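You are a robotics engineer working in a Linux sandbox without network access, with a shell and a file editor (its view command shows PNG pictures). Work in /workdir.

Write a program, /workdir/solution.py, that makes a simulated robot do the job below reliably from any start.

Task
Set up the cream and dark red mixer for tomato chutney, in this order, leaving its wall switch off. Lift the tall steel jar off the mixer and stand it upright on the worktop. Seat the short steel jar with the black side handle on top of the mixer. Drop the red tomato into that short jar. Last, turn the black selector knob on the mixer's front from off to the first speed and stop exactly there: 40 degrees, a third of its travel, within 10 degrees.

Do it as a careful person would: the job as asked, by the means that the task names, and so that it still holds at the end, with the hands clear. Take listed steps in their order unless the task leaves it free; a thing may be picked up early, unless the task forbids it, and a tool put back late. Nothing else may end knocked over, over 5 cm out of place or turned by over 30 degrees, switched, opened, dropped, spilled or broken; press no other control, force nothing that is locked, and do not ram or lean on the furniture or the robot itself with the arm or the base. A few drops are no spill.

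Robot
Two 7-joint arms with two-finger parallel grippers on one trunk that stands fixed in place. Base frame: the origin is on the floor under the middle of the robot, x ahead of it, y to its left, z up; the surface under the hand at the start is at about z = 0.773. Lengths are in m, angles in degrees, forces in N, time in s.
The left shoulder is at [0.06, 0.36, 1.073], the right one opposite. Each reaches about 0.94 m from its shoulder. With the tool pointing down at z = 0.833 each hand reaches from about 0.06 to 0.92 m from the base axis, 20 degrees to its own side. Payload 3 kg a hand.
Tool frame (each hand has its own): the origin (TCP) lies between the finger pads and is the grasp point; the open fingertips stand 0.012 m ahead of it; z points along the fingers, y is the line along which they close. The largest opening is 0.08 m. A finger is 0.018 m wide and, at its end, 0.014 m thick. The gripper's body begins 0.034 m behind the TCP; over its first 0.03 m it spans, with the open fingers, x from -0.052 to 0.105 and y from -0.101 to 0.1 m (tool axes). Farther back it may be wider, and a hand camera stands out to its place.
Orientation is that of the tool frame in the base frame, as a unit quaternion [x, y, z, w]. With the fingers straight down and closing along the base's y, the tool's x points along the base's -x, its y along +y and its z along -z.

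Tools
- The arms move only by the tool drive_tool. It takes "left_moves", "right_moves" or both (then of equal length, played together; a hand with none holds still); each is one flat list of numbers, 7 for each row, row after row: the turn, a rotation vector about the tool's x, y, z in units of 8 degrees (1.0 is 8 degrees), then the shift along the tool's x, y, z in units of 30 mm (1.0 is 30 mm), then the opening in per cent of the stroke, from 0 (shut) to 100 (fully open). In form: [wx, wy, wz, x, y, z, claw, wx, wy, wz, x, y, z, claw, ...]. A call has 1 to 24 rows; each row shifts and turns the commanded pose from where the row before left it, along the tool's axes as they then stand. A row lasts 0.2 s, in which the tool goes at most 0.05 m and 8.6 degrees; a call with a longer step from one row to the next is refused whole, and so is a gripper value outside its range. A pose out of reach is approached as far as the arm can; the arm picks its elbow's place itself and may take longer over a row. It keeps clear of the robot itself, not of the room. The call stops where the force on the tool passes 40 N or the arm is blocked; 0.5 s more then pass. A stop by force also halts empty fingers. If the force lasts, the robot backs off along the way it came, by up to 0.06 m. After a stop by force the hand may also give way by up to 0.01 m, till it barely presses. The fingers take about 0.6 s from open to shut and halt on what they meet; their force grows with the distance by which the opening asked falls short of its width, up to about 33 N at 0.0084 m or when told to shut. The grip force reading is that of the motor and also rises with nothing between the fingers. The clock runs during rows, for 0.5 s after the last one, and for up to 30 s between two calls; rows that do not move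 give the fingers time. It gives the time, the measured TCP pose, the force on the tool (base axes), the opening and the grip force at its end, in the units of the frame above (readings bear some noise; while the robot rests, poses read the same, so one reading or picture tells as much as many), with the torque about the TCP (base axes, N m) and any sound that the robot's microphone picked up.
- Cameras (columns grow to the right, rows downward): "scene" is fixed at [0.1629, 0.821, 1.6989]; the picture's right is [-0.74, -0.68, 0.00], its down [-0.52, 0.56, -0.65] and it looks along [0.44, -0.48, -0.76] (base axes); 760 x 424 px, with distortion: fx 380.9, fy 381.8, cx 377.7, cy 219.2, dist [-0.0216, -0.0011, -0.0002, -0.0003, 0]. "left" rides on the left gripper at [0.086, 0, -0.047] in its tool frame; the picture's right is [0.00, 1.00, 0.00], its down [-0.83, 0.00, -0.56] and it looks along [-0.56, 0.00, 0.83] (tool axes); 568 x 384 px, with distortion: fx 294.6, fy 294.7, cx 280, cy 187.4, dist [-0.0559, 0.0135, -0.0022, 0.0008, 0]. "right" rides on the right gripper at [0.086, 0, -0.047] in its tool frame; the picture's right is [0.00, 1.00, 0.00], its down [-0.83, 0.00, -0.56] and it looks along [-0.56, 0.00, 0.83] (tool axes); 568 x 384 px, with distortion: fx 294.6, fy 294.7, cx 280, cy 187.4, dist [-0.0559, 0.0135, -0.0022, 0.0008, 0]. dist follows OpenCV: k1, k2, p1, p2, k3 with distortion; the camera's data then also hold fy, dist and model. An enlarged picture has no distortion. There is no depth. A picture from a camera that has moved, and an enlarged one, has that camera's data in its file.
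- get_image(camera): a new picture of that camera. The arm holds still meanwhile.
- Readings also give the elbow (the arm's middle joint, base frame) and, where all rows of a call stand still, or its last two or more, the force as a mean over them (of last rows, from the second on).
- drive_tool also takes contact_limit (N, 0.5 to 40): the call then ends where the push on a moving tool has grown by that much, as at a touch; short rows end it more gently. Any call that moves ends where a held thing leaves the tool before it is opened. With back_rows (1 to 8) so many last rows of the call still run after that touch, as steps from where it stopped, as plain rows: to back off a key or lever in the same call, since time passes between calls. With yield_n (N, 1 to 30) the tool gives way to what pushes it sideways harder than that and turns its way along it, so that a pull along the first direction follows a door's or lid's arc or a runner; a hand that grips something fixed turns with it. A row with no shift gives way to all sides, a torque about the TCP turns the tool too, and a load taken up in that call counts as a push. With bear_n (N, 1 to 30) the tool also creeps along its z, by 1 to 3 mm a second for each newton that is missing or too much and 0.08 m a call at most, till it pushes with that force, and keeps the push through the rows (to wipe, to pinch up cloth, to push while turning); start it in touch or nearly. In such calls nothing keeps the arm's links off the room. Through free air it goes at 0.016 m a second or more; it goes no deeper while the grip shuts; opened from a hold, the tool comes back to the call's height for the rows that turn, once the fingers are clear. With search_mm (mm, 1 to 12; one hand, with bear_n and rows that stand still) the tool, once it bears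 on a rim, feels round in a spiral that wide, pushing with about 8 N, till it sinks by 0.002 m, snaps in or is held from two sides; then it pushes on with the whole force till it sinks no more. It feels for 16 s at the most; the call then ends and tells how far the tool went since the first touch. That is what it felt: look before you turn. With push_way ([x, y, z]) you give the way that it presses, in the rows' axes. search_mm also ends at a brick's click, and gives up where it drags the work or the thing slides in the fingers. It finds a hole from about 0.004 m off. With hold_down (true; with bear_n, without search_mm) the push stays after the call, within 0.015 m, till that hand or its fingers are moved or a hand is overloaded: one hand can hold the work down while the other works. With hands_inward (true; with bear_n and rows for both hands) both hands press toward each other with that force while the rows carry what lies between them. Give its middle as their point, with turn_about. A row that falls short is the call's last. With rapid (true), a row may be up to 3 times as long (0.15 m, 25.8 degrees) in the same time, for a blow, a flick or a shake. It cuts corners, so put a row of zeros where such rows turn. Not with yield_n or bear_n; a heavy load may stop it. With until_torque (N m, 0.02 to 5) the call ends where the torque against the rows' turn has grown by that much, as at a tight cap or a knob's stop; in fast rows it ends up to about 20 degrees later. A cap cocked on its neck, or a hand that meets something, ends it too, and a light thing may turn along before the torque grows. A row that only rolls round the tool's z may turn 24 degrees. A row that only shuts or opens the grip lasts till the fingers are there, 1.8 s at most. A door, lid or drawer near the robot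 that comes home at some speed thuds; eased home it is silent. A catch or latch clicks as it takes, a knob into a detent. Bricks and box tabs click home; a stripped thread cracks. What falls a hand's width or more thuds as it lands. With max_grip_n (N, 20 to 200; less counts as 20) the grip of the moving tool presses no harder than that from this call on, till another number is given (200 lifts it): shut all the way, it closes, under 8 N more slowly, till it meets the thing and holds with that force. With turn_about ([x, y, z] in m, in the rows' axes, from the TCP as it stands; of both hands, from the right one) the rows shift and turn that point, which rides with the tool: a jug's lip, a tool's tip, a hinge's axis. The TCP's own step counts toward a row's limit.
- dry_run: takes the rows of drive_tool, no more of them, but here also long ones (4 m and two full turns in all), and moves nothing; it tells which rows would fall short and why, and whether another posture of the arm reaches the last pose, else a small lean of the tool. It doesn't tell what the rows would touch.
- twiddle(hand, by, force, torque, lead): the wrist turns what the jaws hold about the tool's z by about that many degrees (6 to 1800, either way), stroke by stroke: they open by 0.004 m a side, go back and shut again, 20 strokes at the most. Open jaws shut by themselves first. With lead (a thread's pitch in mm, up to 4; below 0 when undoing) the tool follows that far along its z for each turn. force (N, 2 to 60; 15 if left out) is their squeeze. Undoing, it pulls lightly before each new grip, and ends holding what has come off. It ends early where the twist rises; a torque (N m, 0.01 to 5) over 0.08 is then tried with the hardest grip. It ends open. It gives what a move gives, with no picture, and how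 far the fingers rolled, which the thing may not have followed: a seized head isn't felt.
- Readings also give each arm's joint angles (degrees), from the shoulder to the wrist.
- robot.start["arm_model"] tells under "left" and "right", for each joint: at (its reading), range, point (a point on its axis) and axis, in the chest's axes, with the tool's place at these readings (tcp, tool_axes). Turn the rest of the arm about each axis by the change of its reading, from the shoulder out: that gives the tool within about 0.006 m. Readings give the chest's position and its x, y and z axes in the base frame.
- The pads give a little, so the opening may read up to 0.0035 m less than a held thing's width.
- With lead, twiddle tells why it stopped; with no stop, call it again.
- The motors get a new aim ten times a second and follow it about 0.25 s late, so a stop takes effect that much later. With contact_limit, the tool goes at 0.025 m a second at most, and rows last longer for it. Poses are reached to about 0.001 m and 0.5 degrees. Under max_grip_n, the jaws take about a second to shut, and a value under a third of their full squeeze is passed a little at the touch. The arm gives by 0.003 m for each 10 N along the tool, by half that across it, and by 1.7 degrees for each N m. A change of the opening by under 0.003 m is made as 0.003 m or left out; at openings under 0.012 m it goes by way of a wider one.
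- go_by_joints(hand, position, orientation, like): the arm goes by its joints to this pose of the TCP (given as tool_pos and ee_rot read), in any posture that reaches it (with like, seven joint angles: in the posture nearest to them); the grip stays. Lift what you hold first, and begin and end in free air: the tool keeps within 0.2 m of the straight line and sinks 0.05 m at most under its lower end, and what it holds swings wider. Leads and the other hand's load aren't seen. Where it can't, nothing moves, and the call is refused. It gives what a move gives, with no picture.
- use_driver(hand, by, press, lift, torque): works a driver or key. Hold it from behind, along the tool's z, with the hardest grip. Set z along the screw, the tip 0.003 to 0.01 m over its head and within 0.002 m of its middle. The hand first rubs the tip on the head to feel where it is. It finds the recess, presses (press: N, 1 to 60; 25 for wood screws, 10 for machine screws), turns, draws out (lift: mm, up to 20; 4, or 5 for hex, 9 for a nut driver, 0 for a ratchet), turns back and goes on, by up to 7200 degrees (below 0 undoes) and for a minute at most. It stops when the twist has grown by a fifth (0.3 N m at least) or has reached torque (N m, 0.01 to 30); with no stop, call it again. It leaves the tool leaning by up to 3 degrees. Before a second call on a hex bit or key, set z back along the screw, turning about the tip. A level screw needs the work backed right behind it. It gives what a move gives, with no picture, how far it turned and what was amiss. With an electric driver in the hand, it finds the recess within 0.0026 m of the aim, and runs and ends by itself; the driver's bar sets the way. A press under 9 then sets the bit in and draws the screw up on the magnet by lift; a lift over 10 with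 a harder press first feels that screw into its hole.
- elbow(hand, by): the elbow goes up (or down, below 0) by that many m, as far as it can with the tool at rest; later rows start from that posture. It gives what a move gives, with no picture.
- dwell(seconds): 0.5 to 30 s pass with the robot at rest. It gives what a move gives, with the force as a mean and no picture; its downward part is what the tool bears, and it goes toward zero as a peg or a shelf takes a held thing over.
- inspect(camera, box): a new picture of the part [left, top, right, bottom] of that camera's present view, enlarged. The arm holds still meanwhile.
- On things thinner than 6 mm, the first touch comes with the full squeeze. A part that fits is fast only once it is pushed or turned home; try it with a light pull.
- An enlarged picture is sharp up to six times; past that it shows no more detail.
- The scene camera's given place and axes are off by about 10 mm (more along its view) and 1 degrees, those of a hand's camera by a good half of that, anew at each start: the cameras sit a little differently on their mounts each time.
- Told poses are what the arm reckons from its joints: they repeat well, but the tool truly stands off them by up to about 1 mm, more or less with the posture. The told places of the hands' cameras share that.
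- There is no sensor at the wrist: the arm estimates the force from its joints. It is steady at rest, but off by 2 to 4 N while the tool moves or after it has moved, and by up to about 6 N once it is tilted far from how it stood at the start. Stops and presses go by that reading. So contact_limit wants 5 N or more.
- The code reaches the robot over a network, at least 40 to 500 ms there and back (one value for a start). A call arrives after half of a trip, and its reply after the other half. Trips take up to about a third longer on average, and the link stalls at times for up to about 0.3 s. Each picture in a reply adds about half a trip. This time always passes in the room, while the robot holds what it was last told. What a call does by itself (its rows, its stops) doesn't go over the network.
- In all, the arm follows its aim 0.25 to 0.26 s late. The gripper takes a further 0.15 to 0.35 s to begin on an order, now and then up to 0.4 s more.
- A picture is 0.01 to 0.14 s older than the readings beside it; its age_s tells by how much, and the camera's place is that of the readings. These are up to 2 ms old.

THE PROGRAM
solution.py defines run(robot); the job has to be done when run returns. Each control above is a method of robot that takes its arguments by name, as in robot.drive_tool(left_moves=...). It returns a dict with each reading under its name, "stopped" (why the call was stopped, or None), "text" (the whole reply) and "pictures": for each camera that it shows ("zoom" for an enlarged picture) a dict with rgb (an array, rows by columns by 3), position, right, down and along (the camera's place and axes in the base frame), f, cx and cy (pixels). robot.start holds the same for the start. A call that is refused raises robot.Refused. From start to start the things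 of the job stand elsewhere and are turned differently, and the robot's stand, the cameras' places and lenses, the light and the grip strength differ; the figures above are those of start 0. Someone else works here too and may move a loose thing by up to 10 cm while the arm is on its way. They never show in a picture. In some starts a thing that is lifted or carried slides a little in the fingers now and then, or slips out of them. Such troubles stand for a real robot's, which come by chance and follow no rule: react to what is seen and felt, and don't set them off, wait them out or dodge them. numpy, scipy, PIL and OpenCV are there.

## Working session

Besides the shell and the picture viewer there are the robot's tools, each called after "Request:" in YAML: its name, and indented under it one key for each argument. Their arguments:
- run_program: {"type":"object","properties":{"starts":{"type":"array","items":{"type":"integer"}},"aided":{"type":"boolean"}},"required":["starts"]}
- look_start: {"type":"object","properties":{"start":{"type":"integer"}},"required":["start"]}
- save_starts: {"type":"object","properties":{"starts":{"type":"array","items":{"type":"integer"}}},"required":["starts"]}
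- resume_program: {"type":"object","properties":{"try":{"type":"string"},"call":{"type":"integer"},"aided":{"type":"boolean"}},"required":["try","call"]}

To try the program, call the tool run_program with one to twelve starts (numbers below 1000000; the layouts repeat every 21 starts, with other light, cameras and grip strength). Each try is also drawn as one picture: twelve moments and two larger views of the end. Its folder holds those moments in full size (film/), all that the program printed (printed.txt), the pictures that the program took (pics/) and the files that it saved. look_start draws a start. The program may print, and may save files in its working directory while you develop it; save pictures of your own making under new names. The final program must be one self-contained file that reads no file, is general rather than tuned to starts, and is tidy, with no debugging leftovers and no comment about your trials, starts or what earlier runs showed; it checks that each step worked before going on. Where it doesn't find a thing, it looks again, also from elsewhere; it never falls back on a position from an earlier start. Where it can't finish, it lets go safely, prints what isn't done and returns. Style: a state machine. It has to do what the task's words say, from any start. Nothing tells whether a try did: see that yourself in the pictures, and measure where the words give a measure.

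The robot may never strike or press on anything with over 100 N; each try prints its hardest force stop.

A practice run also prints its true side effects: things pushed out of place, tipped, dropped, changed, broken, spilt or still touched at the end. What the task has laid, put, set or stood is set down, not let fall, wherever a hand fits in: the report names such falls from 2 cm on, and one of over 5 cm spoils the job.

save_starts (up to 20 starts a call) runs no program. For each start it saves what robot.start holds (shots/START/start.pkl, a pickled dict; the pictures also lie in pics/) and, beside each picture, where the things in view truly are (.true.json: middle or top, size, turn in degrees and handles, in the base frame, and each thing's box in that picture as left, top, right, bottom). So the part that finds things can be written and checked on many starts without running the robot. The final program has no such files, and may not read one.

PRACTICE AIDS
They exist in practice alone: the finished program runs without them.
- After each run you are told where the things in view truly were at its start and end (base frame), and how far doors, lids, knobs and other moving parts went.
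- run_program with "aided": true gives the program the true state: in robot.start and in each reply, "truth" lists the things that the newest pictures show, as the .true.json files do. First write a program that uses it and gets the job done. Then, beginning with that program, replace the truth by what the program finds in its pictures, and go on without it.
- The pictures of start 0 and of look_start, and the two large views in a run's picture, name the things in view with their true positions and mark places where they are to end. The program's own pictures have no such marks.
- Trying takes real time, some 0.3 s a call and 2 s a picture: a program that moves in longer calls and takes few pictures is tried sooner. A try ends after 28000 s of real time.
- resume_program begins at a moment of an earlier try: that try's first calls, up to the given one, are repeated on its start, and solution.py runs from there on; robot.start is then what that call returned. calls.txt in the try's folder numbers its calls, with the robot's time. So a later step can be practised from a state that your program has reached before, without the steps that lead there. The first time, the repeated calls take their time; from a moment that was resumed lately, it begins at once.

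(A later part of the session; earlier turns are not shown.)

```bash
cd /workdir && cat src/h_job.py
```

```text
# ---------------------------------------------------------------- the job

STEPS = ("stand the tall jar on the worktop", "seat the short jar on the mixer",
         "drop the tomato into the short jar", "turn the knob to the first speed")
SURVEY_LANE = vectors([-0.39, -0.32, -0.40, -0.32, -0.40, -0.32], [-0.17, -0.12, -0.05, 0.03, 0.11, 0.19], 0.0)
MOST_ATTEMPTS = 14


class Job:
    """The state machine. Each state is a method that returns the next state, or None at the end."""

    def __init__(self, robot):
        self.robot = robot
        self.arm, self.other = Arm(robot, "right"), Arm(robot, "left")
        self.mixer = self.room = self.worktop = None
        self.tall_jar = self.short_jar = self.tomato = None
        self.done = [False] * len(STEPS)
        self.plan, self.loaded, self.knob = None, False, 0.0
        self.attempts, self.crowded, self.tried = 0, 0, []

    def run(self):
        state = self.find_mixer
        while state:
            trace("STATE", state.__name__)
            try:
                state = state()
            except (Setback, self.robot.Refused) as setback:
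                print("Setback in %s: %s" % (state.__name__, setback))
                trace("SETBACK", setback)
                self.attempts += 1
                self.crowded = self.crowded + 1 if isinstance(setback, Crowded) else 0
                state = self.recover if self.attempts < MOST_ATTEMPTS + 3 else None
        for step, done in zip(STEPS, self.done):
            if not done:
                print("Not done: " + step)

    # -- what the states share

    @property
    def seat(self):
        return self.mixer.raised(SEAT_HEIGHT)

    @property
    def subjects(self):
        """What each step handles, as far as it has been found."""
        return self.tall_jar, self.short_jar, self.tomato, self.mixer

    def on_mixer(self, thing):
        return thing is not None and self.mixer.local(thing.origin)[2] > 0.5 * SEAT_HEIGHT

    def things(self):
        return [(MIXER_SHAPE, self.mixer), (KNOB_SHAPE, self.mixer), (TALL_SHAPE, self.tall_jar),
                (SHORT_SHAPE, self.short_jar), (TOMATO_SHAPE, self.tomato)]

    def room_without(self, *shapes):
        return self.room.plus(*(posts(shape, pose) for shape, pose in self.things() if shape not in shapes))

    def go(self, goal, arm=None):
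        arm = arm or self.arm
        aloft = self.mixer.place([-0.3, 0.0, 0.46])
        detours = [Pose(aloft, attitude(arm.bearing(aloft), 80.0, arm.side * roll)) for roll in (90.0, 0.0, 170.0)]
        arm.travel(goal, self.room_without(), goal.raised(0.15), *detours)

    def look_from(self, target, distance, dip, roll, skew=0.0):
        self.arm.set_jaws(STROKE)
        self.go(viewing_pose(target, distance, self.arm.bearing(target) + skew, dip, self.arm.side * roll))
        return self.arm.look()

    def plans(self, step, *ignored):
        """The candidate ways for a step, as if the things of the `ignored` shapes were not there."""
        arm, seat = self.arm, self.seat.origin
        if step == 0:
            later = [self.plans(each, TALL_SHAPE) for each in (1, 2, 3) if self.subjects[each] and not self.done[each]]
            room = self.room_without(TALL_SHAPE)
            return tall_jar_plans(arm, room, self.tall_jar, free_spots(room, self.worktop), later)
        if step == 1:
            return short_jar_plans(arm, self.room_without(SHORT_SHAPE, *ignored), self.short_jar, seat)
        room = self.room_without(SHORT_SHAPE, TOMATO_SHAPE, KNOB_SHAPE, *ignored)
        seated = self.short_jar if self.done[1] else None
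        if step == 2:
            room = room.plus(posts(KNOB_SHAPE, self.mixer), posts(HANDLE_SHAPE[1:], seated))
            return tomato_plans(arm, room, self.tomato, seated.origin if seated else seat)
        return knob_plans(arm, room.plus(posts(SHORT_SHAPE, seated)), self.mixer, FIRST_SPEED - self.knob)

    def begin(self, step):
        """Picks a way for a step and takes the open hand to where it starts."""
        plan = self.plans(step).best(STEPS[step], self.tried)
        self.tried.append(plan.grip)
        self.go(plan.entry)
        self.plan = plan
        self.arm.set_jaws(plan.opening)
        return plan

    def take_hold(self, least, most):
        self.arm.set_jaws(0.0)
        if not least <= self.arm.width <= most:
            raise Setback("the grip missed")

    def carry(self, *poses, pace=0.03):
        self.loaded = True
        self.arm.move(*poses, pace=pace)
        if not self.arm.holding:
            raise Setback("the load was lost")

    def set_down(self, pose, slack):
        """Lowers the load onto what bears it, and tells how far over `pose` that was."""
        if not self.arm.feel(pose.raised(-slack)):
            raise Setback("the load met nothing to stand on")
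        self.arm.move(self.arm.aim.raised(0.001))
        return self.arm.pose.origin[2] - pose.origin[2]

    def let_go(self, opening, rise):
        self.arm.set_jaws(opening)
        self.plan, self.loaded = None, False
        self.arm.move(self.arm.aim.raised(0.03), pace=0.008)
        self.arm.rise(rise - 0.03)

    # -- states that look

    def find_mixer(self):
        """Looks for the mixer with both hands' cameras, from elsewhere at each attempt, and picks the nearer arm."""
        arms = self.arm, self.other
        for arm in arms if self.attempts else ():
            lookout = arm.lookout(25.0 * (self.attempts % 3) - 15.0, 0.44)
            arm.swing(lookout, arm.chain.solve(lookout)[0])
        self.mixer = find_mixer([arm.look() for arm in arms])
        if self.mixer is None:
            raise Setback("the mixer was not seen")
        self.room, self.tall_jar = Room(self.mixer, np.full(GRID.shape[:2], 0.33)), self.seat
        self.arm, self.other = sorted(arms, key=lambda arm: abs(self.mixer.local(arm.chain.shoulder)[1]))
        return self.calibrate

    def calibrate(self):
        """Parks the other arm, then measures the mixer's pose and how the working arm's camera sits."""
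        other = self.other
        self.go(other.lookout(60.0, 0.36), other)
        views, sightings = [], []
        for distance, dip, roll in ((0.41, 39.0, 0.0), (0.42, 55.0, 80.0), (0.45, 64.0, 160.0)):
            views.append(self.look_from(self.mixer.place([-0.03, 0.0, 0.18]), distance, dip, roll))
            close_up = self.arm.enlarge(views[-1], self.mixer.place([-0.05, 0.0, 0.12]), 0.10)
            sightings.append(sight_mixer(close_up, self.mixer))
        sightings, fingers = [s for s in sightings if s], sight_fingers(views, self.arm.pose)
        if len(sightings) < 2:
            raise Setback("the mixer was not seen clearly")
        for width in (30.0, 5.0, 1.0):
            self.mixer = fit_mixer(sightings, self.mixer, width, self.arm.mount, fingers)
        trace("mixer", self.mixer.origin, self.mixer.heading, len(sightings), len(fingers), self.arm.mount)
        return self.inspect_mixer

    def inspect_mixer(self):
        """Finds out what is on the mixer."""
        views = [self.look_from(self.seat.place([0.0, 0.0, 0.09]), 0.33, dip, 172.0) for dip in (86.0, 71.0)]
        tall = find_on_mixer(views, TALL_RIM, self.mixer)
        foot = find_on_mixer(views, SHORT_RIM, self.mixer) if tall is None else None
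        self.done[1] = foot is not None and norm(foot - self.seat.origin) < SEAT_PLAY
        self.done[2] = self.done[1] and tomato_in_jar(views[0], foot)
        short = None if foot is None else upright(foot)
        if tall is None and not self.done[1]:
            short = fit_standing_jar(views, short or self.seat.raised(0.012), 0.02, 0.01, 8.0)
        trace("on mixer", tall, self.done, short and (self.seat.local(short.origin), short.tilt))
        if tall is not None or self.on_mixer(self.tall_jar):
            self.tall_jar = None if tall is None else upright(tall, self.mixer.heading)
        self.short_jar = short and short @ upright(np.zeros(3), find_handle(views, short.origin))
        return self.survey

    def survey(self):
        """Finds out what stands on the worktop, and picks the next step."""
        shift = 0.02 * level(120.0 * self.attempts) * (self.attempts > 0)
        views = [self.look_from(self.mixer.place(station + shift), 0.55, 90.0, 172.0) for station in SURVEY_LANE]
        front, reach = self.mixer @ upright([-0.32, 0.14, 0.0]), (0.24, 0.34)
        if not self.on_mixer(self.tall_jar):
            foot = find_ring(views, TALL_RIM, front, reach)
            self.tall_jar = None if foot is None else upright(foot, self.tall_jar.heading if self.tall_jar else 0.0)
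        self.done[0] = self.tall_jar is not None and not self.on_mixer(self.tall_jar)
        if not self.on_mixer(self.short_jar):
            foot = find_ring(views, SHORT_RIM, front, reach)
            self.short_jar = None if foot is None else upright(foot, find_handle(views, foot))
        middle = None if self.done[2] else find_tomato(views, self.mixer.origin[2])
        self.tomato = None if middle is None else upright(middle - TOMATO_MIDDLE * UP)
        heights, self.worktop = relief(views, self.mixer)
        known = [post for thing in self.things() for post in posts(*thing)]
        parked_hand = [(self.other.pose.origin + 0.4 * UP, 0.14)]
        self.room = Room(self.mixer, clutter(heights, self.mixer, known)).plus(parked_hand)
        trace("survey", self.done, [None if p is None else (self.mixer.local(p.origin), p.heading) for p in (self.tall_jar, self.short_jar, self.tomato)])
        if self.crowded >= 2 and self.done[0]:
            self.crowded = 0
            return self.take_tall_jar
        states = self.take_tall_jar, self.take_short_jar, self.take_tomato, self.turn_knob
        for done, step, thing, state in zip(self.done, STEPS, self.subjects, states):
            if not done and thing is None:
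                raise Setback("nothing was found to " + step)
            if not done:
                return state
        return None

    # -- states that act

    def take_tall_jar(self):
        plan = self.begin(0)
        self.arm.creep(plan.grip)
        self.take_hold(0.015, 0.045)
        self.carry(plan.lift, pace=0.012)
        return self.stand_tall_jar

    def stand_tall_jar(self):
        plan = self.plan
        self.carry(plan.over)
        height = self.set_down(plan.place, 0.012)
        trace("tall jar down", height)
        if height > 0.018:
            raise Setback("something is under the tall jar")
        self.tall_jar = plan.place @ plan.grip.inverse() @ self.tall_jar
        self.let_go(plan.opening, 0.15)
        return self.inspect_mixer

    def take_short_jar(self):
        arm, plan = self.arm, self.begin(1)
        for hover in (0.12, 0.05):
            arm.creep(plan.grip.raised(hover))
            seen = fit_standing_jar([arm.look()], self.short_jar, 0.006)
            if seen is None or norm(seen.origin - self.short_jar.origin) > 0.015:
                raise Setback("the short jar is no longer where it was")
            shift = seen.origin - self.short_jar.origin
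            plan.grip, self.short_jar = plan.grip.shifted(shift), self.short_jar.shifted(shift)
        arm.creep(plan.grip)
        self.take_hold(0.001, 0.012)
        self.carry(plan.grip.raised(0.03), pace=0.01)
        self.carry(plan.lift)
        return self.seat_short_jar

    def seat_short_jar(self):
        arm, plan = self.arm, self.plan
        held = plan.grip.inverse() @ self.short_jar
        waiting = self.seat.raised(0.06).origin
        aside = (plan.over @ held).origin - waiting
        self.carry(plan.over)

        def measure(views):
            jar = fit_held_jar(views, arm.pose, arm.pose @ held)
            if jar is None:
                raise Setback("the short jar is not in the fingers")
            trace("held", self.seat.local(jar.origin), jar.tilt, jar.heading, "moved", held.origin - arm.pose.local(jar.origin))
            return jar

        for nudge in [np.zeros(3)] * 2 + list(0.004 * level(bearing(aside) + np.array([180.0, 0.0, 90.0, 270.0]))):
            views, heading = [], (arm.pose @ held).heading
            for part in (1.4, 1.0):
                self.carry(upright(waiting + part * aside, heading) @ held.inverse(), pace=0.01)
                views.append(arm.look())
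                held = arm.pose.inverse() @ measure(views)
            seated = upright(self.seat.origin + nudge, heading)
            self.carry(seated.raised(0.036) @ held.inverse(), pace=0.01)
            height = self.set_down(seated @ held.inverse(), 0.012)
            trace("short jar down", height)
            if height < 0.01 and measure([arm.look()]).tilt < 7.0:
                self.short_jar = seated
                self.let_go(0.024, 0.09)
                return self.inspect_mixer
            self.carry(arm.aim.raised(0.06 - height), pace=0.01)
        raise Setback("the short jar does not go into its seat")

    def take_tomato(self):
        arm, plan = self.arm, self.begin(2)
        middle = self.tomato.origin + TOMATO_MIDDLE * UP
        for hover in (0.10, 0.05):
            arm.creep(plan.grip.raised(hover))
            view = arm.look()
            balls = [ball for ball in red_balls(view, self.mixer.origin[2]) if norm(ball[0] - middle) < 0.015]
            if not balls:
                raise Setback("the tomato is no longer where it was")
            seen, girth = balls[0]
            ray = unit(seen - view.at)
            shift = np.cross(ray, np.cross(seen - middle, ray))
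            trace("tomato off by", seen - middle, shift)
            plan.grip, middle = plan.grip.shifted(shift), middle + shift
        arm.creep(plan.grip)
        arm.grip_softly(np.ptp(girth @ plan.grip.axes[:, 1]))
        self.carry(plan.grip.raised(0.03), pace=0.01)
        self.carry(plan.lift)
        return self.drop_tomato

    def drop_tomato(self):
        arm, plan = self.arm, self.plan
        self.carry(plan.over)
        if arm.feel(plan.place) and norm(arm.pose.origin - plan.place.origin) > 0.012:
            raise Setback("the tomato met the jar's rim")
        self.tomato = None
        self.let_go(arm.opening + 0.0125, 0.08)
        return self.inspect_mixer

    def turn_knob(self):
        arm = self.arm

        def read():
            angle = read_knob(arm.enlarge(arm.look(), self.mixer.place(KNOB_FACE), 0.03), self.mixer)
            trace("knob at", angle)
            if angle is None:
                raise Setback("the knob's mark was not seen")
            return angle

        plan = self.begin(3)
        arm.creep(plan.near)
        expected, self.knob = self.knob, read()
        if abs(self.knob - expected) < 5.0:
            arm.creep(plan.grip)
            self.take_hold(0.025, 0.045)
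            arm.move(plan.turned, pace=0.005)
            arm.set_jaws(plan.opening)
            arm.move(plan.clear, pace=0.01)
            self.knob = read()
        if abs(self.knob - FIRST_SPEED) > 6.0:
            raise Setback("the knob stands at %.0f degrees" % self.knob)
        self.let_go(plan.opening, 0.2)
        self.done[3] = True
        return None

    def recover(self):
        """Puts back what the hand still holds, lets go, draws the hand clear and looks afresh."""
        arm, plan = self.arm, self.plan
        if plan and self.loaded and arm.holding:
            aloft = arm.aim.raised(max(plan.lift.origin[2] - arm.aim.origin[2], 0.0))
            arm.move(aloft, plan.lift, plan.grip.raised(0.04), pace=0.02)
            arm.feel(plan.grip)
        if plan:
            self.let_go(plan.opening, max(plan.entry.origin[2] - arm.aim.origin[2], 0.08))
        if self.attempts >= MOST_ATTEMPTS:
            return None
        return self.inspect_mixer if arm.mount.any() else self.find_mixer


def run(robot):
    Job(robot).run()
```

```bash
cd /workdir && cat src/f_arm.py
```

```text
# ---------------------------------------------------------------- moving an arm

class Setback(Exception):
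    """A step did not go as planned."""


class Crowded(Setback):
    """The arm has no room for a step."""


# Balls that cover the hand in the tool's axes: x, y, z, radius, the clearance wanted, the way that the jaws move it.
HAND_BALLS = np.array(
    [(0.0, side * 0.007, 0.003, 0.011, 0.008, side) for side in (-1, 1)]
    + [(0.0, side * 0.013, -0.02, 0.014, 0.008, side) for side in (-1, 1)]
    + [(0.0, y, z, radius, 0.02, 0) for y in span(0.078, 0.039) for z, radius in ((-0.058, 0.025), (-0.085, 0.03))]
    + [(-0.028, 0.0, -0.062, 0.024, 0.02, 0), (0.048, 0.0, -0.065, 0.025, 0.02, 0), (0.084, 0.0, -0.06, 0.027, 0.02, 0)]
    + [(0.0, 0.0, z, 0.056, 0.035, 0) for z in (-0.135, -0.185, -0.235)])
RADII = np.r_[HAND_BALLS[:, 3], 0.065, 0.065, 0.08, 0.08, 0.09]
WANTED = np.r_[HAND_BALLS[:, 4], np.full(5, 0.04)]


class Arm:
    """One arm with its gripper and camera."""

    def __init__(self, robot, hand):
        self.robot, self.hand, self.side = robot, hand, 1.0 if hand == "left" else -1.0
        self.chain, self.mount = Chain(robot.start, hand), np.zeros(6)
        self.note(robot.start)
        self.aim, self.opening = self.pose, min(self.width, STROKE)

    def note(self, reply):
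        def reading(name):
            return reply[self.hand + "_" + name]

        self.pose = Pose(reading("tool_pos"), Rotation.from_quat(reading("ee_rot")).as_matrix())
        self.posture = np.radians(reading("joint angles"))
        self.width, self.squeeze = reading("width"), reading("grip_force")
        return reply

    @property
    def holding(self):
        return self.width > 0.001 and self.squeeze > 1.0

    def bearing(self, point):
        return bearing(point - self.chain.shoulder)

    def lookout(self, outward, distance):
        """A pose high over the worktop, turned by `outward` degrees towards the arm's own side."""
        heading = self.side * outward
        return Pose(self.chain.shoulder + distance * level(heading) + 0.23 * UP, attitude(heading, 85.0))

    def balls(self, postures, opening):
        """Middles of the balls that cover hand, wrist and forearm."""
        tool, points, axes = self.chain.forward(postures)
        hand = HAND_BALLS[:, :3] + vectors(0.0, 0.5 * opening * HAND_BALLS[:, 5], 0.0)
        hand = tool.origin[..., None, :] + hand @ np.swapaxes(tool.axes, -1, -2)
        elbow, wrist, across = points[..., 3, :], points[..., 5, :], 0.05 * axes[..., 5, :]
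        arm = [wrist + across, wrist - across] + [wrist + part * (elbow - wrist) for part in (0.3, 0.65, 1.0)]
        return np.concatenate([hand, np.stack(arm, -2)], -2)

    def drive(self, steps, **options):
        rows = [float(x) for step in steps for x in (*step, 100.0 * self.opening / STROKE)]
        return self.note(self.robot.drive_tool(**{self.hand + "_moves": rows}, **options))

    def glide(self, goal, pace, **options):
        """Eases along a straight line at up to `pace` metres a row; tells why it stopped short, if it did."""
        start = self.aim
        shift, twist = goal.origin - start.origin, np.degrees(rotation_vector(start.axes.T @ goal.axes))
        count = int(1.6 * max(norm(shift) / pace, norm(twist) / min(2.0 + 150.0 * pace, 8.0))) + 1
        calls = -(-count // 24)
        ramp = 0.5 - 0.5 * np.cos(np.linspace(0.0, np.pi, -(-count // calls) + 1))
        for call in range(calls):
            parts = (call + ramp) / calls
            reply = self.drive([(b - a) * np.r_[twist / 8.0, shift @ start.towards(goal, a).axes / 0.03]
                                for a, b in zip(parts, parts[1:])], **options)
            if "out of reach" in reply["text"]:
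                self.aim = self.pose
                raise Setback("a pose was out of reach")
            if reply["stopped"]:
                part = (self.pose.origin - start.origin) @ shift / max(shift @ shift, 1e-9)
                self.aim = start.towards(goal, part) if norm(shift) > 0.005 else self.pose
                false_alarm = "left the tool" in reply["stopped"] and self.holding
                return self.glide(goal, pace, **options) if false_alarm else reply["stopped"]
        self.aim = goal
        return None

    def move(self, *goals, pace=0.03):
        for goal in goals:
            if self.glide(goal, pace):
                raise Setback("a move was stopped")

    def feel(self, goal):
        """Creeps towards a pose and tells whether it met something; a touch counts once it is felt twice."""
        touch = None
        for _ in range(6):
            stopped = self.glide(goal, 0.005, contact_limit=6.0)
            if not stopped:
                return False
            if "was asked" not in stopped:
                raise Setback("a careful move was stopped")
            if touch is not None and norm(self.pose.origin - touch) < 0.004:
                break
            touch = self.pose.origin
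            self.move(self.aim.shifted(0.003 * unit(self.aim.origin - goal.origin)))
        return True

    def creep(self, goal):
        """Creeps to a pose where nothing should be in the way."""
        if self.feel(goal) and norm(self.pose.origin - goal.origin) > 0.005:
            raise Crowded("the hand met something on its way")

    def rise(self, height):
        """Goes straight up by that much, or as far as the arm reaches."""
        goals = self.aim.raised(np.linspace(0.0, height, 12))
        ease = self.chain.ease(*self.chain.approach(np.tile(self.posture, (12, 1)), goals, 8))
        self.move(goals[int(np.cumprod(ease[1:] > 0).sum())])

    def travel(self, goal, room, *detours):
        """Takes the empty hand to a pose by its joints, directly if that is clear, else by a detour."""
        end, ease = self.chain.solve(goal)
        if ease < 0:
            raise Setback("a pose was out of reach")
        halfway = self.chain.forward(0.5 * (self.posture + end))[0]
        for detour in (None, *map(halfway.raised, (0.05, -0.05, 0.12, -0.12)), *detours):
            stops = [(detour, self.chain.solve(detour)[0]), (goal, end)] if detour else [(goal, end)]
            corners = [self.posture] + [posture for _, posture in stops]
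            way = np.concatenate([np.linspace(a, b, 16)[1:] for a, b in zip(corners, corners[1:])])
            margins = ((room.distance(self.balls(way, self.opening)) - RADII) / np.maximum(WANTED, 0.025)).min(1)
            trace("travel", len(stops), margins.min(), ease)
            if margins.min() < min(1.0, margins[0] - 0.2, margins[-1] - 0.2):
                continue
            try:
                for stop in stops:
                    self.swing(*stop)
                return
            except self.robot.Refused as refusal:
                trace("refused", refusal)
                continue
        raise Setback("no clear way was found")

    def swing(self, goal, posture):
        reply = self.note(self.robot.go_by_joints(
            hand=self.hand, position=goal.origin.tolist(), like=np.degrees(posture).tolist(),
            orientation=Rotation.from_matrix(np.array(goal.axes)).as_quat().tolist()))
        self.aim = self.pose if reply["stopped"] else goal
        if reply["stopped"]:
            raise Setback("a move was stopped")

    def set_jaws(self, opening):
        if abs(opening - self.opening) > 0.001:
            self.opening = opening
            self.drive(np.zeros((2, 6)))

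    def grip_softly(self, width):
        """Holds a soft thing of about that width with some 10 N.

        Jaws that come to rest just inside a thing take it for rigid and press hard, so they go to
        the full depth in one step.
        """
        self.set_jaws(width + 0.008)
        opening = width - 0.006
        for _ in range(3):
            self.set_jaws(opening)
            trace("squeeze", opening, self.width, self.squeeze, self.squeeze, self.squeeze)
            if self.squeeze > 6.0:
                return
            opening -= (10.5 - self.squeeze) / 1500.0
        raise Setback("the grip missed")

    def look(self):
        return View(self.robot.get_image(camera=self.hand)["pictures"][self.hand], self.mount)

    def enlarge(self, view, middle, radius):
        pixel, half = view.project(middle), radius * view.scale(middle)
        if not view.inside(pixel):
            raise Setback("a thing was out of sight")
        box = np.clip([pixel - half, pixel + half], 0, view.size).astype(int).ravel().tolist()
        return View(self.robot.inspect(camera=self.hand, box=box)["pictures"]["zoom"], self.mount)
```

```bash
cd /workdir && cat dev/lg.sh dev/sum.sh; sed -i "s/'^plan/'^plan /" dev/sum.sh; cat src/g_plan.py; cat runs/051_start83/printed.txt | head -20; dev/lg.sh 051_start83 take_tomato 60 200
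```

```text
#!/bin/sh
# usage: lg.sh run from-state
sed -n "/STATE $2/,\$p" /workdir/runs/$1/log.txt | grep -v "^travel 1\|go_by\|get_image \[\]\|inspect \[\]" | sed 's/np.float64//g; s/array//g; s/the force on the tool changed by as much as was asked.*/TOUCH/; s/ (right hand)//; s/ (left hand)//' | cut -c1-${4:-190} | head -${3:-50}
#!/bin/sh
for d in /workdir/runs/$1; do echo "$(basename $d): $(grep '^plan' $d/log.txt | sed 's/np.float64//g; s/plan \([a-z]*\) [a-z ]* [0-9]* /\1 /' | awk '{printf "%s %.1f e%.0f m%.1f; ", $1,$2,$3,$4}') | $(grep '^squeeze' $d/log.txt | awk '$4>0.5{printf "%.1f>%.1f/%.1f ", 1000*$2,1000*$3,$4}') | $(grep 'jar down' $d/log.txt | awk '{printf "%s %.1f ", $1, 1000*$4}')"; done


# ---------------------------------------------------------------- choosing grips and ways

LID_OPENING, RIM_OPENING, TOMATO_OPENING, KNOB_OPENING = 0.06, 0.03, 0.072, 0.055
FIRST_SPEED = 40.0


def comfort(margin):
    """A steep penalty for a margin near zero that fades out beyond one."""
    return -np.exp(-2.5 * np.maximum(margin, -4.0))


class Plans:
    """Candidate ways for the tool, given as named stacks of poses and rated for reach and clearance."""

    def __init__(self, arm, room, opening, liking, **poses):
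        self.poses, self.opening = poses, opening
        keys = list(poses.values())
        path = [a.towards(b, part) for a, b in zip(keys, keys[1:]) for part in (0.0, 0.5)] + keys[-1:]
        postures, ease = arm.chain.follow(path)
        self.balls = arm.balls(postures, opening)
        margins = ((room.distance(self.balls) - RADII) / WANTED).min(0)
        fingers, rest = margins[:, :4].min(1), margins[:, 4:].min(1)
        self.merit = comfort(ease / 25.0) + comfort(fingers) + comfort(rest) + liking
        self.possible = (ease > 0.0) & (np.minimum(fingers, rest) > -0.25) & (liking > -3.0)
        trace(self.__dict__.update(dev=np.c_[ease, fingers, rest, liking + 0 * ease]) or "plans")

    def best(self, what, tried):
        """The best way that is possible, by preference one whose grip differs from those `tried` before."""
        grips, merit = self.poses["grip"], self.merit
        for grip in tried:
            unlike = norm(rotation_vector(grips.axes @ grip.axes.T)) + 30.0 * norm(grips.origin - grip.origin)
            merit = merit - 0.25 * np.exp(-3.0 * unlike ** 2)
        index = np.where(self.possible, merit, -np.inf).argmax()
        trace("plan", what, len(self.merit), self.merit[index], self.dev[index, 0], self.dev[index, 2], self.dev[index, 1], [(name, (pose[index].tilt - 90).round(), bearing(pose[index].axes[:, 1]).round()) for name, pose in self.poses.items() if name in ('grip', 'place')])
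        if not self.possible[index]:
            raise Crowded("there is no way to " + what)
        return SimpleNamespace(opening=self.opening, **{name: pose[index] for name, pose in self.poses.items()})

    def merit_beside(self, jars):
        """By how much the best merit changes with the tall jar at each of many places."""
        merits = []
        for index in np.argsort(-self.merit)[:150]:
            balls = self.balls[:, index, :, None]
            distance = np.min([post_distance(balls, *post) for post in posts(TALL_SHAPE, jars)], (0, 1))
            merits.append(self.merit[index] + comfort(((distance.T - RADII) / (WANTED + 0.02)).min(1)))
        return np.max(merits, 0) - self.merit.max()


def carry_margin(room, shape, start, end):
    """How well the underside of a load clears the room on a straight way."""
    feet = joined([circle(radius + 0.01, 0.0, 8)[0] + [x, 0.0, 0.0]] for x, radius, _ in shape)[0]
    return np.min([room.distance(start.towards(end, part)[:, None].place(feet)).min(1)
                   for part in np.linspace(0.0, 1.0, 12)], 0) / 0.03


def free_spots(room, worktop):
    """Places where the tall jar would stand clear of the worktop's edge and of other things."""
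    inland = ndimage.distance_transform_edt(worktop, CELL) > 0.085
    spots = room.frame.place(GRID[::2, ::2][(inland & (np.abs(GRID[..., 1]) < 0.33))[::2, ::2]])
    return spots[room.distance(spots + 0.1 * UP) > 0.085]


def tall_jar_plans(arm, room, jar, spots, later):
    """Ways to lift the tall jar by its lid's knob to one of the spots, leaving room for the `later` plans."""
    swings = span(45, 15)
    spot, swing = combinations(np.arange(len(spots)), swings)
    ends = upright(spots[spot], jar.heading + arm.bearing(spots[spot]) - arm.bearing(jar.origin) + swing)
    liking = sum(plans.merit_beside(ends) for plans in later) - 0.0005 * np.abs(swing)
    for x, radius, _ in TALL_SHAPE:
        girth = ends[:, None].place(circle(radius, 0.04, 12)[0] + [x, 0.0, 0.0])
        liking = liking + comfort((room.distance(girth).min(1) - 0.012) / 0.02)
    liking = liking - 0.15 * norm(ends.origin - jar.origin)
    ranking = np.arange(len(spots)) * len(swings) + liking.reshape(len(spots), -1).argmax(1)
    ranking = ranking[np.argsort(-liking[ranking])]
    end, pitch, skew = combinations(ranking[:80], np.arange(35.0, 86.0, 10.0), [-20.0, 0.0, 20.0])
    height = LID_DOME + 0.003 + 0.012 * np.sin(np.radians(pitch)) + 0.009 * np.cos(np.radians(pitch))
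    grip = Pose(jar.raised(height).origin, attitude(arm.bearing(jar.origin) + skew, pitch, 180.0))
    rise = max(room.frame.origin[2] + COLLAR_TOP + 0.035 - jar.origin[2], 0.05)
    over = ends[end].raised(jar.origin[2] + rise - ends.origin[0, 2])
    liking = (liking[end] + 0.002 * np.minimum(pitch - 70.0, 0.0)
              + comfort(carry_margin(room, TALL_SHAPE, jar.raised(rise), over)))
    return Plans(arm, room, LID_OPENING, liking, entry=grip.raised(rise), grip=grip, lift=grip.raised(rise),
                 over=over @ jar.inverse() @ grip, place=ends[end] @ jar.inverse() @ grip)


def short_jar_plans(arm, room, jar, seat):
    """Ways to pinch the short jar's wall beside the hand and to carry it onto the seat."""
    pitch, skew, side, end_skew, height = combinations(
        np.arange(50.0, 81.0, 5.0), span(90, 15), [-1.0, 1.0], span(40, 20), [0.07, 0.12])
    heading = arm.bearing(jar.origin) + skew - jar.heading
    depth = 0.037 * np.sin(np.radians(pitch)) - 0.019 * np.cos(np.radians(pitch)) - 0.005
    held = Pose(WALL_RADIUS * level(heading + 90.0 * side) + vectors(0, 0, SHORT_RIM.height - depth),
                attitude(heading, pitch, 180.0))
    seated = upright(seat, arm.bearing(seat) + end_skew - heading)
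    lifted = upright(jar.origin, jar.heading).raised(seat[2] + height - jar.origin[2])
    from_handle = np.minimum(np.abs(bearing(held.origin)) - 35.0, np.abs(bearing(held.place(CAMERA_AT))) - 50.0)
    liking = (comfort(from_handle / 20.0) + 12.0 * (np.minimum(depth, 0.027) - 0.027) - 0.3 * height
              + comfort(carry_margin(room, SHORT_SHAPE, lifted, seated.raised(0.06))))
    # Over the seat the jar waits a little aside, so that its black foot shows against the mixer.
    grip, aside = jar @ held, 0.025 * level(bearing(held.place(CAMERA_AT)))
    return Plans(arm, room, RIM_OPENING, liking, entry=(lifted @ held).raised(0.03), grip=grip, lift=lifted @ held,
                 over=seated.raised(0.06) @ held.shifted(aside), place=seated @ held)


def tomato_plans(arm, room, tomato, seat):
    """Ways to take the tomato round its middle and to bring it into the mouth of the seated jar."""
    pitch, skew, roll, end_pitch, end_roll = combinations(
        np.arange(50.0, 121.0, 10.0), span(90, 30), np.arange(-60.0, 181.0, 30.0), [55.0, 65.0, 80.0], [0.0, 165.0])
    middle = tomato.origin + (TOMATO_MIDDLE + 0.001) * UP
    grip = Pose(middle, attitude(arm.bearing(middle) + skew, pitch, arm.side * roll))
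    place = Pose(seat + (SHORT_RIM.height - 0.005) * UP, attitude(arm.bearing(seat), end_pitch, arm.side * end_roll))
    lift = grip.raised(place.origin[:, 2] + 0.065 - grip.origin[:, 2])
    slant = np.abs(grip.axes[:, 2, 1])
    liking = -0.003 * (np.abs(pitch - 90.0) + 85.0 - end_pitch) - 0.5 * slant - 0.001 * np.abs(roll - end_roll)
    return Plans(arm, room, TOMATO_OPENING, liking,
                 entry=lift, grip=grip, lift=lift, over=place.raised(0.065), place=place)


def knob_plans(arm, room, mixer, by):
    """Ways to take the knob between the fingers, from the front and above, and to turn it `by` degrees."""
    pitch, lean = combinations(np.arange(45.0, 76.0, 5.0), span(20, 5))
    knob, axis = mixer.place(KNOB), mixer.axes[:, 0]
    grip = Pose(knob, turn(axis, lean - 0.5 * by) @ attitude(mixer.heading, pitch))
    turned = grip.turned(turn(axis, by), knob)
    near, clear = (pose.shifted(-0.06 * pose.axes[..., 2]) for pose in (grip, turned))
    return Plans(arm, room, KNOB_OPENING, -0.003 * np.abs(pitch - 58.0) - 0.002 * np.abs(lean),
                 entry=near.raised(0.2), near=near, grip=grip, turned=turned, clear=clear, leave=clear.raised(0.2))
Setback in drop_tomato: a move was stopped
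STATE take_tomato
plans
plan drop the tomato into the short jar 3024 -0.3784 31.1959 1.3139 0.6932 [('grip', (80.0), (165.0)), ('place', (55.0), (114.0))]
  drive r t 189.4 [0.5896, 0.1761, 1.104] F [-1.1, 0.7, 1.6] w 0.0717 g 0.2 q [45, 33, -1, 68, 6, 70, -33] 
  drive r t 194.4 [0.5898, 0.1759, 1.0362] F [0.2, 1.4, 2.5] w 0.0717 g 0.1 q [45, 35, -1, 76, 6, 61, -34] 
  drive r t 199.4 [0.5898, 0.1755, 0.9673] F [-1.8, 0.4, 2.1] w 0.0717 g 0.1 q [44, 38, 0, 81, 7, 53, -34] 
  drive r t 204.4 [0.59, 0.1761, 0.8993] F [0.9, 0.6, 0.7] w 0.0717 g 0.0 q [44, 43, 1, 82, 7, 46, -35] 
  pic 37 get_image [('ripe tomato', [0.59, 0.174, 0.801], -38.0, 22, None, [0.767, 0.836])]
tomato off by [-0.0001 -0.0004 -0.    ] [-0.0001 -0.0003 -0.0002]
  drive r t 208.7 [0.5897, 0.1754, 0.8485] F [-0.2, 0.1, 1.4] w 0.0717 g 0.0 q [44, 48, 1, 82, 7, 42, -36] 
  pic 38 get_image [('ripe tomato', [0.59, 0.174, 0.801], -38.0, 22, None, [0.767, 0.836])]
tomato off by [0.0002 0.0012 0.0002] [0.     0.0007 0.0007]
  drive r t 212.7 [0.5897, 0.176, 0.7998] F [-0.6, 0.2, 2.0] w 0.0717 g 0.2 q [43, 53, 2, 81, 6, 38, -36] 
  drive r t 214.1 [0.5897, 0.176, 0.7998] F [-0.6, 0.3, 2.1] w 0.0629 g 0.0 q [43, 53, 2, 81, 6, 38, -36] 
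  drive r t 215.3 [0.5896, 0.176, 0.7998] F [-0.7, 0.2, 2.3] w 0.0496 g 2.4 q [43, 53, 2, 81, 6, 38, -36] 
squeeze 0.049 0.0496 2.4 2.4 2.4
  drive r t 217.4 [0.5897, 0.1761, 0.8] F [-1.2, 0.3, 1.6] w 0.0435 g 0.0 q [44, 53, 2, 81, 6, 38, -36] ['stopped in row 2: the held thing left the tool; the commanded pose is now the measured one']
squeeze 0.0436 0.0435 0.0 0.0 0.0
  drive r t 219.4 [0.5896, 0.1761, 0.7999] F [-1.2, 0.1, 1.7] w 0.0394 g 17.8 q [44, 53, 2, 81, 6, 38, -36] 
squeeze 0.0366 0.0394 17.8 17.8 17.8
  drive r t 221.0 [0.5897, 0.1765, 0.8298] F [-2.1, 0.1, -2.2] w 0.0394 g 17.7 q [43, 50, 2, 82, 6, 40, -35] 
  drive r t 224.6 [0.5895, 0.1759, 1.1048] F [-0.6, -0.3, -1.2] w 0.0394 g 17.4 q [42, 33, 3, 68, 4, 70, -32] 
STATE drop_tomato
  drive r t 226.3 [0.6554, 0.1266, 1.1048] F [-2.6, -0.6, 1.3] w 0.0354 g 0.0 q [38, 32, 0, 73, 5, 59, -26] ['heard: thud', 'stopped in row 6: the held thing left the tool; the commanded pose is now t
SETBACK a move was stopped
STATE recover
  drive r t 227.7 [0.6552, 0.1267, 1.1048] F [-1.4, -0.9, -0.5] w 0.0724 g 0.1 q [38, 32, 0, 73, 5, 59, -26] 
  drive r t 229.7 [0.655, 0.127, 1.1348] F [0.5, -0.4, -0.9] w 0.0724 g 0.1 q [38, 31, 0, 69, 5, 64, -26] 
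  drive r t 230.9 [0.6563, 0.1264, 1.1849] F [-0.3, 1.0, 0.2] w 0.0724 g 0.0 q [38, 33, 0, 59, 5, 72, -25] 
STATE inspect_mixer
  drive r t 232.1 [0.6563, 0.1265, 1.1848] F [-0.3, 1.0, 0.3] w 0.0799 g 0.0 q [38, 33, 0, 59, 5, 72, -25] 
  pic 39 get_image [('tall mixer jar', [0.366, 0.287, 0.868], 46.0, 0, None, [0.783, 0.954]), ('small mixer jar', [0.835, -0.032, 0.996], -91.0, 0, None, [0.943, 1.048]), ('ripe tomato', [0.602, 0.192
  pic 40 get_image [('tall mixer jar', [0.366, 0.287, 0.868], 46.0, 0, None, [0.783, 0.954]), ('small mixer jar', [0.835, -0.032, 0.996], -91.0, 0, None, [0.943, 1.048]), ('ripe tomato', [0.602, 0.192
ring 0.0675 0.18
ring 0.0675 0.2
ring 0.055 0.7
red share 0.0
on mixer None [True, np.True_, np.False_, False] (([0.0013, 0.0008, 0.    ]), (0.0))
STATE survey
ring 0.0675 0.73
survey [True, np.True_, np.False_, False] [(([-0.4631,  0.319 ,  0.    ]), (45.82061307423249)), (([0.0013, 0.0008, 0.16  ]), (-90.00000000000001)), (([-0.2155,  0.221 ,  0.    ]), (0.0))]
STATE take_tomato
plans
plan drop the tomato into the short jar 3024 -0.4395 32.3037 1.0076 0.7101 [('grip', (70.0), (-164.0)), ('place', (55.0), (114.0))]
  drive r t 259.0 [0.6032, 0.1935, 1.1042] F [0.8, -0.6, 0.5] w 0.0721 g 0.2 q [43, 39, -2, 60, 20, 73, -69] 
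  drive r t 264.0 [0.6035, 0.193, 1.0361] F [-0.6, -0.2, 2.4] w 0.0721 g 0.1 q [42, 40, -1, 68, 21, 64, -72] 
  drive r t 269.0 [0.6031, 0.1929, 0.9672] F [0.4, 0.6, 1.1] w 0.0721 g 0.0 q [42, 43, 0, 73, 22, 57, -74] 
  drive r t 274.0 [0.6032, 0.1931, 0.8985] F [-1.1, -1.0, 1.6] w 0.0721 g 0.0 q [41, 48, 1, 75, 22, 50, -76] 
  pic 47 get_image [('ripe tomato', [0.602, 0.192, 0.805], -124.0, 138, None, [0.767, 0.843])]
tomato off by [-0.002   0.0026 -0.    ] [-0.0017  0.0014  0.0015]
  drive r t 278.1 [0.6017, 0.1945, 0.8504] F [-2.0, 0.8, 0.8] w 0.0721 g 0.0 q [42, 52, 1, 74, 24, 47, -79] 
  pic 48 get_image [('ripe tomato', [0.602, 0.192, 0.805], -124.0, 138, None, [0.767, 0.843])]
tomato off by [-0.0009  0.005  -0.0015] [0.0001 0.0011 0.0014]
  drive r t 282.1 [0.601, 0.1951, 0.802] F [-2.0, -0.2, 1.0] w 0.0721 g 0.1 q [42, 57, 2, 72, 24, 44, -80] 
  drive r t 283.5 [0.6009, 0.1951, 0.8019] F [-1.9, -0.3, 1.0] w 0.0609 g 0.1 q [42, 57, 2, 72, 24, 44, -80] 
  drive r t 284.7 [0.6009, 0.1951, 0.8019] F [-1.9, -0.2, 1.0] w 0.0469 g 0.1 q [42, 57, 2, 72, 24, 44, -80] 
squeeze 0.0473 0.0469 0.1 0.1 0.1
  drive r t 286.4 [0.6009, 0.195, 0.8019] F [-1.9, -0.4, 1.0] w 0.0428 g 16.5 q [42, 57, 2, 72, 24, 43, -80] 
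squeeze 0.0404 0.0428 16.5 16.5 16.5
  drive r t 288.0 [0.6012, 0.1956, 0.8319] F [0.1, 0.6, -1.9] w 0.0428 g 16.1 q [42, 54, 2, 74, 24, 45, -79] 
```

```bash
cd /workdir && ls runs/051_start83 runs/051_start83/pics | head -80; dev/lg.sh 051_start88 take_tomato 110 170 | grep -v "^ring\|  pic\|^plans"
```

```text
runs/051_start83:
calls.txt
film
film.png
log.txt
pics
printed.txt
rec.pkl
solution.py

runs/051_start83/pics:
000_left.json
000_left.png
000_right.json
000_right.png
000_scene.json
000_scene.png
001_right.json
001_right.png
002_left.json
002_left.png
006_right.json
006_right.png
007_zoom.json
007_zoom.png
009_right.json
009_right.png
010_zoom.json
010_zoom.png
013_right.json
013_right.png
014_zoom.json
014_zoom.png
016_right.json
016_right.png
018_right.json
018_right.png
021_right.json
021_right.png
023_right.json
023_right.png
025_right.json
025_right.png
028_right.json
028_right.png
030_right.json
030_right.png
032_right.json
032_right.png
059_right.json
059_right.png
062_right.json
062_right.png
064_right.json
064_right.png
067_right.json
067_right.png
069_right.json
069_right.png
071_right.json
071_right.png
073_right.json
073_right.png
076_right.json
076_right.png
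083_right.json
083_right.png
086_right.json
086_right.png
095_right.json
095_right.png
097_right.json
097_right.png
104_right.json
104_right.png
111_right.json
111_right.png
113_right.json
113_right.png
116_right.json
STATE take_tomato
plan drop the tomato into the short jar 3024 -0.3384 33.2947 1.7325 0.7101 [('grip', (70.0), (112.0)), ('place', (65.0), (90.0))]
  drive r t 232.0 [0.4676, -0.4169, 1.1004] F [0.8, -2.3, 2.1] w 0.0718 g 0.1 q [-4, -14, 0, 127, -8, 84, -24] 
  drive r t 237.3 [0.4682, -0.4171, 1.0317] F [-0.7, 0.1, 2.4] w 0.0718 g 0.0 q [-4, -10, 0, 134, -9, 74, -22] 
  drive r t 242.6 [0.468, -0.4169, 0.9632] F [-0.6, -2.0, 2.8] w 0.0718 g 0.1 q [-4, -4, 0, 139, -10, 64, -21] 
  drive r t 247.9 [0.4683, -0.4172, 0.8944] F [0.7, 0.8, 3.0] w 0.0718 g 0.1 q [-5, 4, 0, 141, -11, 54, -19] 
tomato off by [-0.0036 -0.0013  0.    ] [-0.0032 -0.0012 -0.0011]
  drive r t 252.8 [0.4651, -0.4181, 0.8436] F [-0.5, 0.8, 0.9] w 0.0718 g 0.0 q [-5, 10, -1, 142, -12, 46, -17] 
tomato off by [-0.0004 -0.0003  0.0011] [ 0.0001 -0.0001  0.    ]
  drive r t 257.5 [0.4654, -0.4186, 0.7932] F [-0.9, 0.1, 3.1] w 0.0718 g 0.1 q [-5, 18, -1, 141, -14, 39, -16] 
  drive r t 259.1 [0.4654, -0.4185, 0.7933] F [-0.7, 0.1, 3.2] w 0.06 g 0.0 q [-5, 18, -1, 141, -14, 39, -16] 
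  drive r t 261.2 [0.4654, -0.4186, 0.7933] F [-0.8, 0.1, 3.4] w 0.0483 g 11.8 q [-5, 18, -1, 141, -14, 39, -16] 
squeeze 0.0461 0.0483 11.8 11.8 11.8
  drive r t 263.1 [0.4647, -0.4182, 0.8231] F [0.9, 0.4, -1.9] w 0.0483 g 11.2 q [-5, 13, -1, 142, -13, 43, -17] 
  drive r t 266.9 [0.4676, -0.4167, 1.0994] F [0.5, -1.5, 0.7] w 0.0483 g 11.4 q [-4, -14, 0, 127, -9, 84, -24] 
STATE drop_tomato
  drive r t 270.0 [0.6821, -0.3849, 1.0983] F [-1.1, 1.6, 0.0] w 0.046 g 0.2 q [-3, 10, 1, 102, -2, 65, -12] ['heard: thud, thud', 'stopped in row 12: the held thing left
    off [ 0.  -0.2 -1.8] [-0.2  0.7 -0.1]
SETBACK a move was stopped
STATE recover
  drive r t 271.6 [0.6822, -0.3847, 1.0988] F [-1.1, -1.5, 0.9] w 0.0718 g 0.0 q [-3, 10, 1, 102, -2, 66, -12] 
  drive r t 273.9 [0.6821, -0.3847, 1.129] F [1.4, -2.1, -0.3] w 0.0718 g 0.0 q [-3, 10, 1, 98, -2, 70, -12] 
  drive r t 275.3 [0.6824, -0.3847, 1.1791] F [0.7, 1.5, 1.6] w 0.0718 g 0.1 q [-3, 9, 1, 91, -2, 77, -13] 
STATE inspect_mixer
  drive r t 276.8 [0.6824, -0.3847, 1.1789] F [0.7, 1.4, 1.7] w 0.0798 g 0.1 q [-3, 9, 1, 91, -2, 77, -13] 
red share 0.0
on mixer None [True, np.True_, np.False_, False] (([ 0.0023, -0.0008,  0.    ]), (0.0))
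STATE survey
survey [True, np.True_, np.False_, False] [(([-0.2609,  0.1813,  0.    ]), (2.918296899865979)), (([ 0.0023, -0.0008,  0.16  ]), (128.0)), (([-0.2556, -0.1134,  0.    ]),
STATE take_tomato
plan drop the tomato into the short jar 3024 -0.3361 35.3535 1.6181 0.7101 [('grip', (70.0), (139.0)), ('place', (65.0), (90.0))]
  drive r t 308.1 [0.6315, -0.4662, 1.0997] F [-0.9, -0.3, -0.4] w 0.0718 g 0.0 q [-4, 12, -1, 98, -16, 82, -51] 
  drive r t 313.3 [0.6316, -0.4663, 1.0318] F [-1.0, 0.6, 2.3] w 0.0718 g 0.0 q [-4, 14, -1, 105, -17, 74, -49] 
  drive r t 318.7 [0.6319, -0.4662, 0.9633] F [0.2, 0.7, 1.6] w 0.0718 g 0.0 q [-5, 19, -2, 109, -18, 65, -46] 
  drive r t 324.0 [0.6325, -0.4659, 0.8943] F [-2.9, 0.1, 1.8] w 0.0718 g 0.0 q [-5, 25, -2, 111, -19, 58, -44] 
tomato off by [-0.0033  0.0008  0.    ] [-0.0032  0.0009 -0.0004]
  drive r t 328.8 [0.6292, -0.4645, 0.844] F [0.2, -1.4, 3.6] w 0.0718 g 0.0 q [-4, 30, -2, 112, -20, 52, -42] 
tomato off by [0.     0.0004 0.0004] [0.0001 0.0005 0.0002]
  drive r t 333.4 [0.6292, -0.4649, 0.7941] F [-1.9, -1.1, 0.4] w 0.0718 g 0.1 q [-4, 35, -2, 110, -21, 47, -40] 
  drive r t 334.9 [0.6292, -0.4648, 0.7943] F [-2.0, -1.1, 0.3] w 0.0638 g 0.1 q [-4, 35, -2, 110, -21, 47, -40] 
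  drive r t 336.5 [0.6292, -0.4648, 0.7942] F [-2.1, -0.8, 0.6] w 0.0448 g 22.4 q [-4, 35, -2, 110, -21, 47, -40] ['stopped in row 2: the held thing left the tool; the co
squeeze 0.0493 0.0448 22.4 22.4 22.4
  drive r t 338.4 [0.6294, -0.4646, 0.8241] F [-1.1, 0.7, 0.4] w 0.0498 g 0.0 q [-4, 32, -2, 111, -20, 50, -41] 
SETBACK the load was lost
STATE recover
  drive r t 340.1 [0.6294, -0.4646, 0.8239] F [-1.0, 0.9, 0.5] w 0.0714 g 0.1 q [-4, 32, -2, 111, -20, 50, -41] 
  drive r t 342.3 [0.6291, -0.4643, 0.8545] F [-1.1, -0.8, 0.0] w 0.0714 g 0.1 q [-5, 28, -2, 112, -20, 53, -42] 
  drive r t 346.0 [0.628, -0.465, 1.1001] F [-2.5, 0.2, 2.7] w 0.0714 g 0.1 q [-4, 11, -1, 99, -16, 82, -51] 
STATE inspect_mixer
  drive r t 347.6 [0.628, -0.4652, 1.1] F [-2.5, -0.1, 2.5] w 0.0794 g 0.1 q [-4, 11, -1, 99, -16, 82, -51] 
red share 0.0
on mixer None [True, np.True_, np.False_, False] (([ 0.0024, -0.0007,  0.    ]), (0.0))
STATE survey
survey [True, np.True_, np.False_, False] [(([-0.261 ,  0.1816,  0.    ]), (2.918296899865979)), (([ 0.0024, -0.0007,  0.16  ]), (128.0)), (([-0.2552, -0.1134,  0.    ]),
STATE take_tomato
plan drop the tomato into the short jar 3024 -0.4076 26.283 1.7597 0.7377 [('grip', (60.0), (-161.0)), ('place', (65.0), (-103.0))]
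  drive r t 379.9 [0.6318, -0.4658, 1.1] F [0.4, 0.5, -0.9] w 0.0714 g 0.1 q [0, -1, -4, 120, -35, 54, -94] 
  drive r t 385.2 [0.6321, -0.4659, 1.0318] F [0.6, -2.2, -0.7] w 0.0714 g 0.0 q [0, 4, -5, 124, -39, 46, -88] 
  drive r t 390.5 [0.632, -0.4657, 0.9638] F [0.3, -1.7, 1.1] w 0.0714 g 0.0 q [-1, 10, -6, 126, -44, 39, -82] 
  drive r t 395.7 [0.6316, -0.4655, 0.8951] F [-0.6, 0.2, 3.4] w 0.0714 g 0.0 q [-4, 18, -3, 126, -52, 33, -73] 
tomato off by [-0.0036  0.002   0.    ] [-0.0035  0.0018  0.0007]
  drive r t 400.3 [0.6281, -0.4634, 0.8458] F [0.7, -0.7, 1.9] w 0.0714 g 0.0 q [-3, 24, -5, 125, -57, 30, -66] 
tomato off by [-0.0005  0.0006 -0.0007] [-0.0004  0.0003  0.0001]
  drive r t 404.9 [0.6283, -0.4633, 0.7954] F [1.3, -1.0, 2.4] w 0.0714 g 0.2 q [-2, 31, -7, 122, -62, 26, -60] 
  drive r t 406.4 [0.6283, -0.4634, 0.7955] F [1.3, -1.4, 2.2] w 0.0616 g 0.0 q [-2, 31, -7, 122, -62, 26, -60] 
  drive r t 408.2 [0.6283, -0.4634, 0.7954] F [1.3, -1.2, 2.4] w 0.0456 g 33.2 q [-2, 31, -7, 122, -62, 26, -60] ['stopped in row 2: the held thing left the tool; the com
squeeze 0.0472 0.0456 33.2 33.2 33.2
  drive r t 410.1 [0.6281, -0.4633, 0.8252] F [1.0, 0.1, 2.3] w 0.0471 g 0.1 q [-2, 27, -6, 124, -60, 28, -64] 
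SETBACK the load was lost
STATE recover
  drive r t 411.8 [0.6281, -0.4633, 0.8251] F [0.8, -0.3, 2.1] w 0.0722 g 0.1 q [-2, 27, -6, 124, -60, 28, -64] 
  drive r t 414.1 [0.6279, -0.463, 0.8549] F [-0.3, -0.2, 0.7] w 0.0722 g 0.0 q [-3, 23, -4, 125, -56, 30, -67] 
  drive r t 417.8 [0.6293, -0.4629, 1.1] F [1.4, -2.9, 1.9] w 0.0722 g 0.1 q [-4, -1, 0, 120, -35, 54, -94] 
    off [ 1.2  1.1 -0.1] [-0.   0.  -0.2]
STATE inspect_mixer
  drive r t 419.4 [0.6293, -0.463, 1.1] F [1.2, -3.2, 2.0] w 0.0802 g 0.0 q [-4, -1, 0, 120, -35, 54, -94] 
red share 0.0
on mixer None [True, np.True_, np.False_, False] (([ 0.0023, -0.0009,  0.    ]), (0.0))
STATE survey
survey [True, np.True_, np.False_, False] [(([-0.2609,  0.1812,  0.    ]), (2.918296899865979)), (([ 0.0023, -0.0009,  0.16  ]), (128.0)), (([-0.2538, -0.1129,  0.    ]),
STATE take_tomato
plan drop the tomato into the short jar 3024 -0.4578 28.9208 0.7254 0.6875 [('grip', (90.0), (-10.0)), ('place', (65.0), (90.0))]
```

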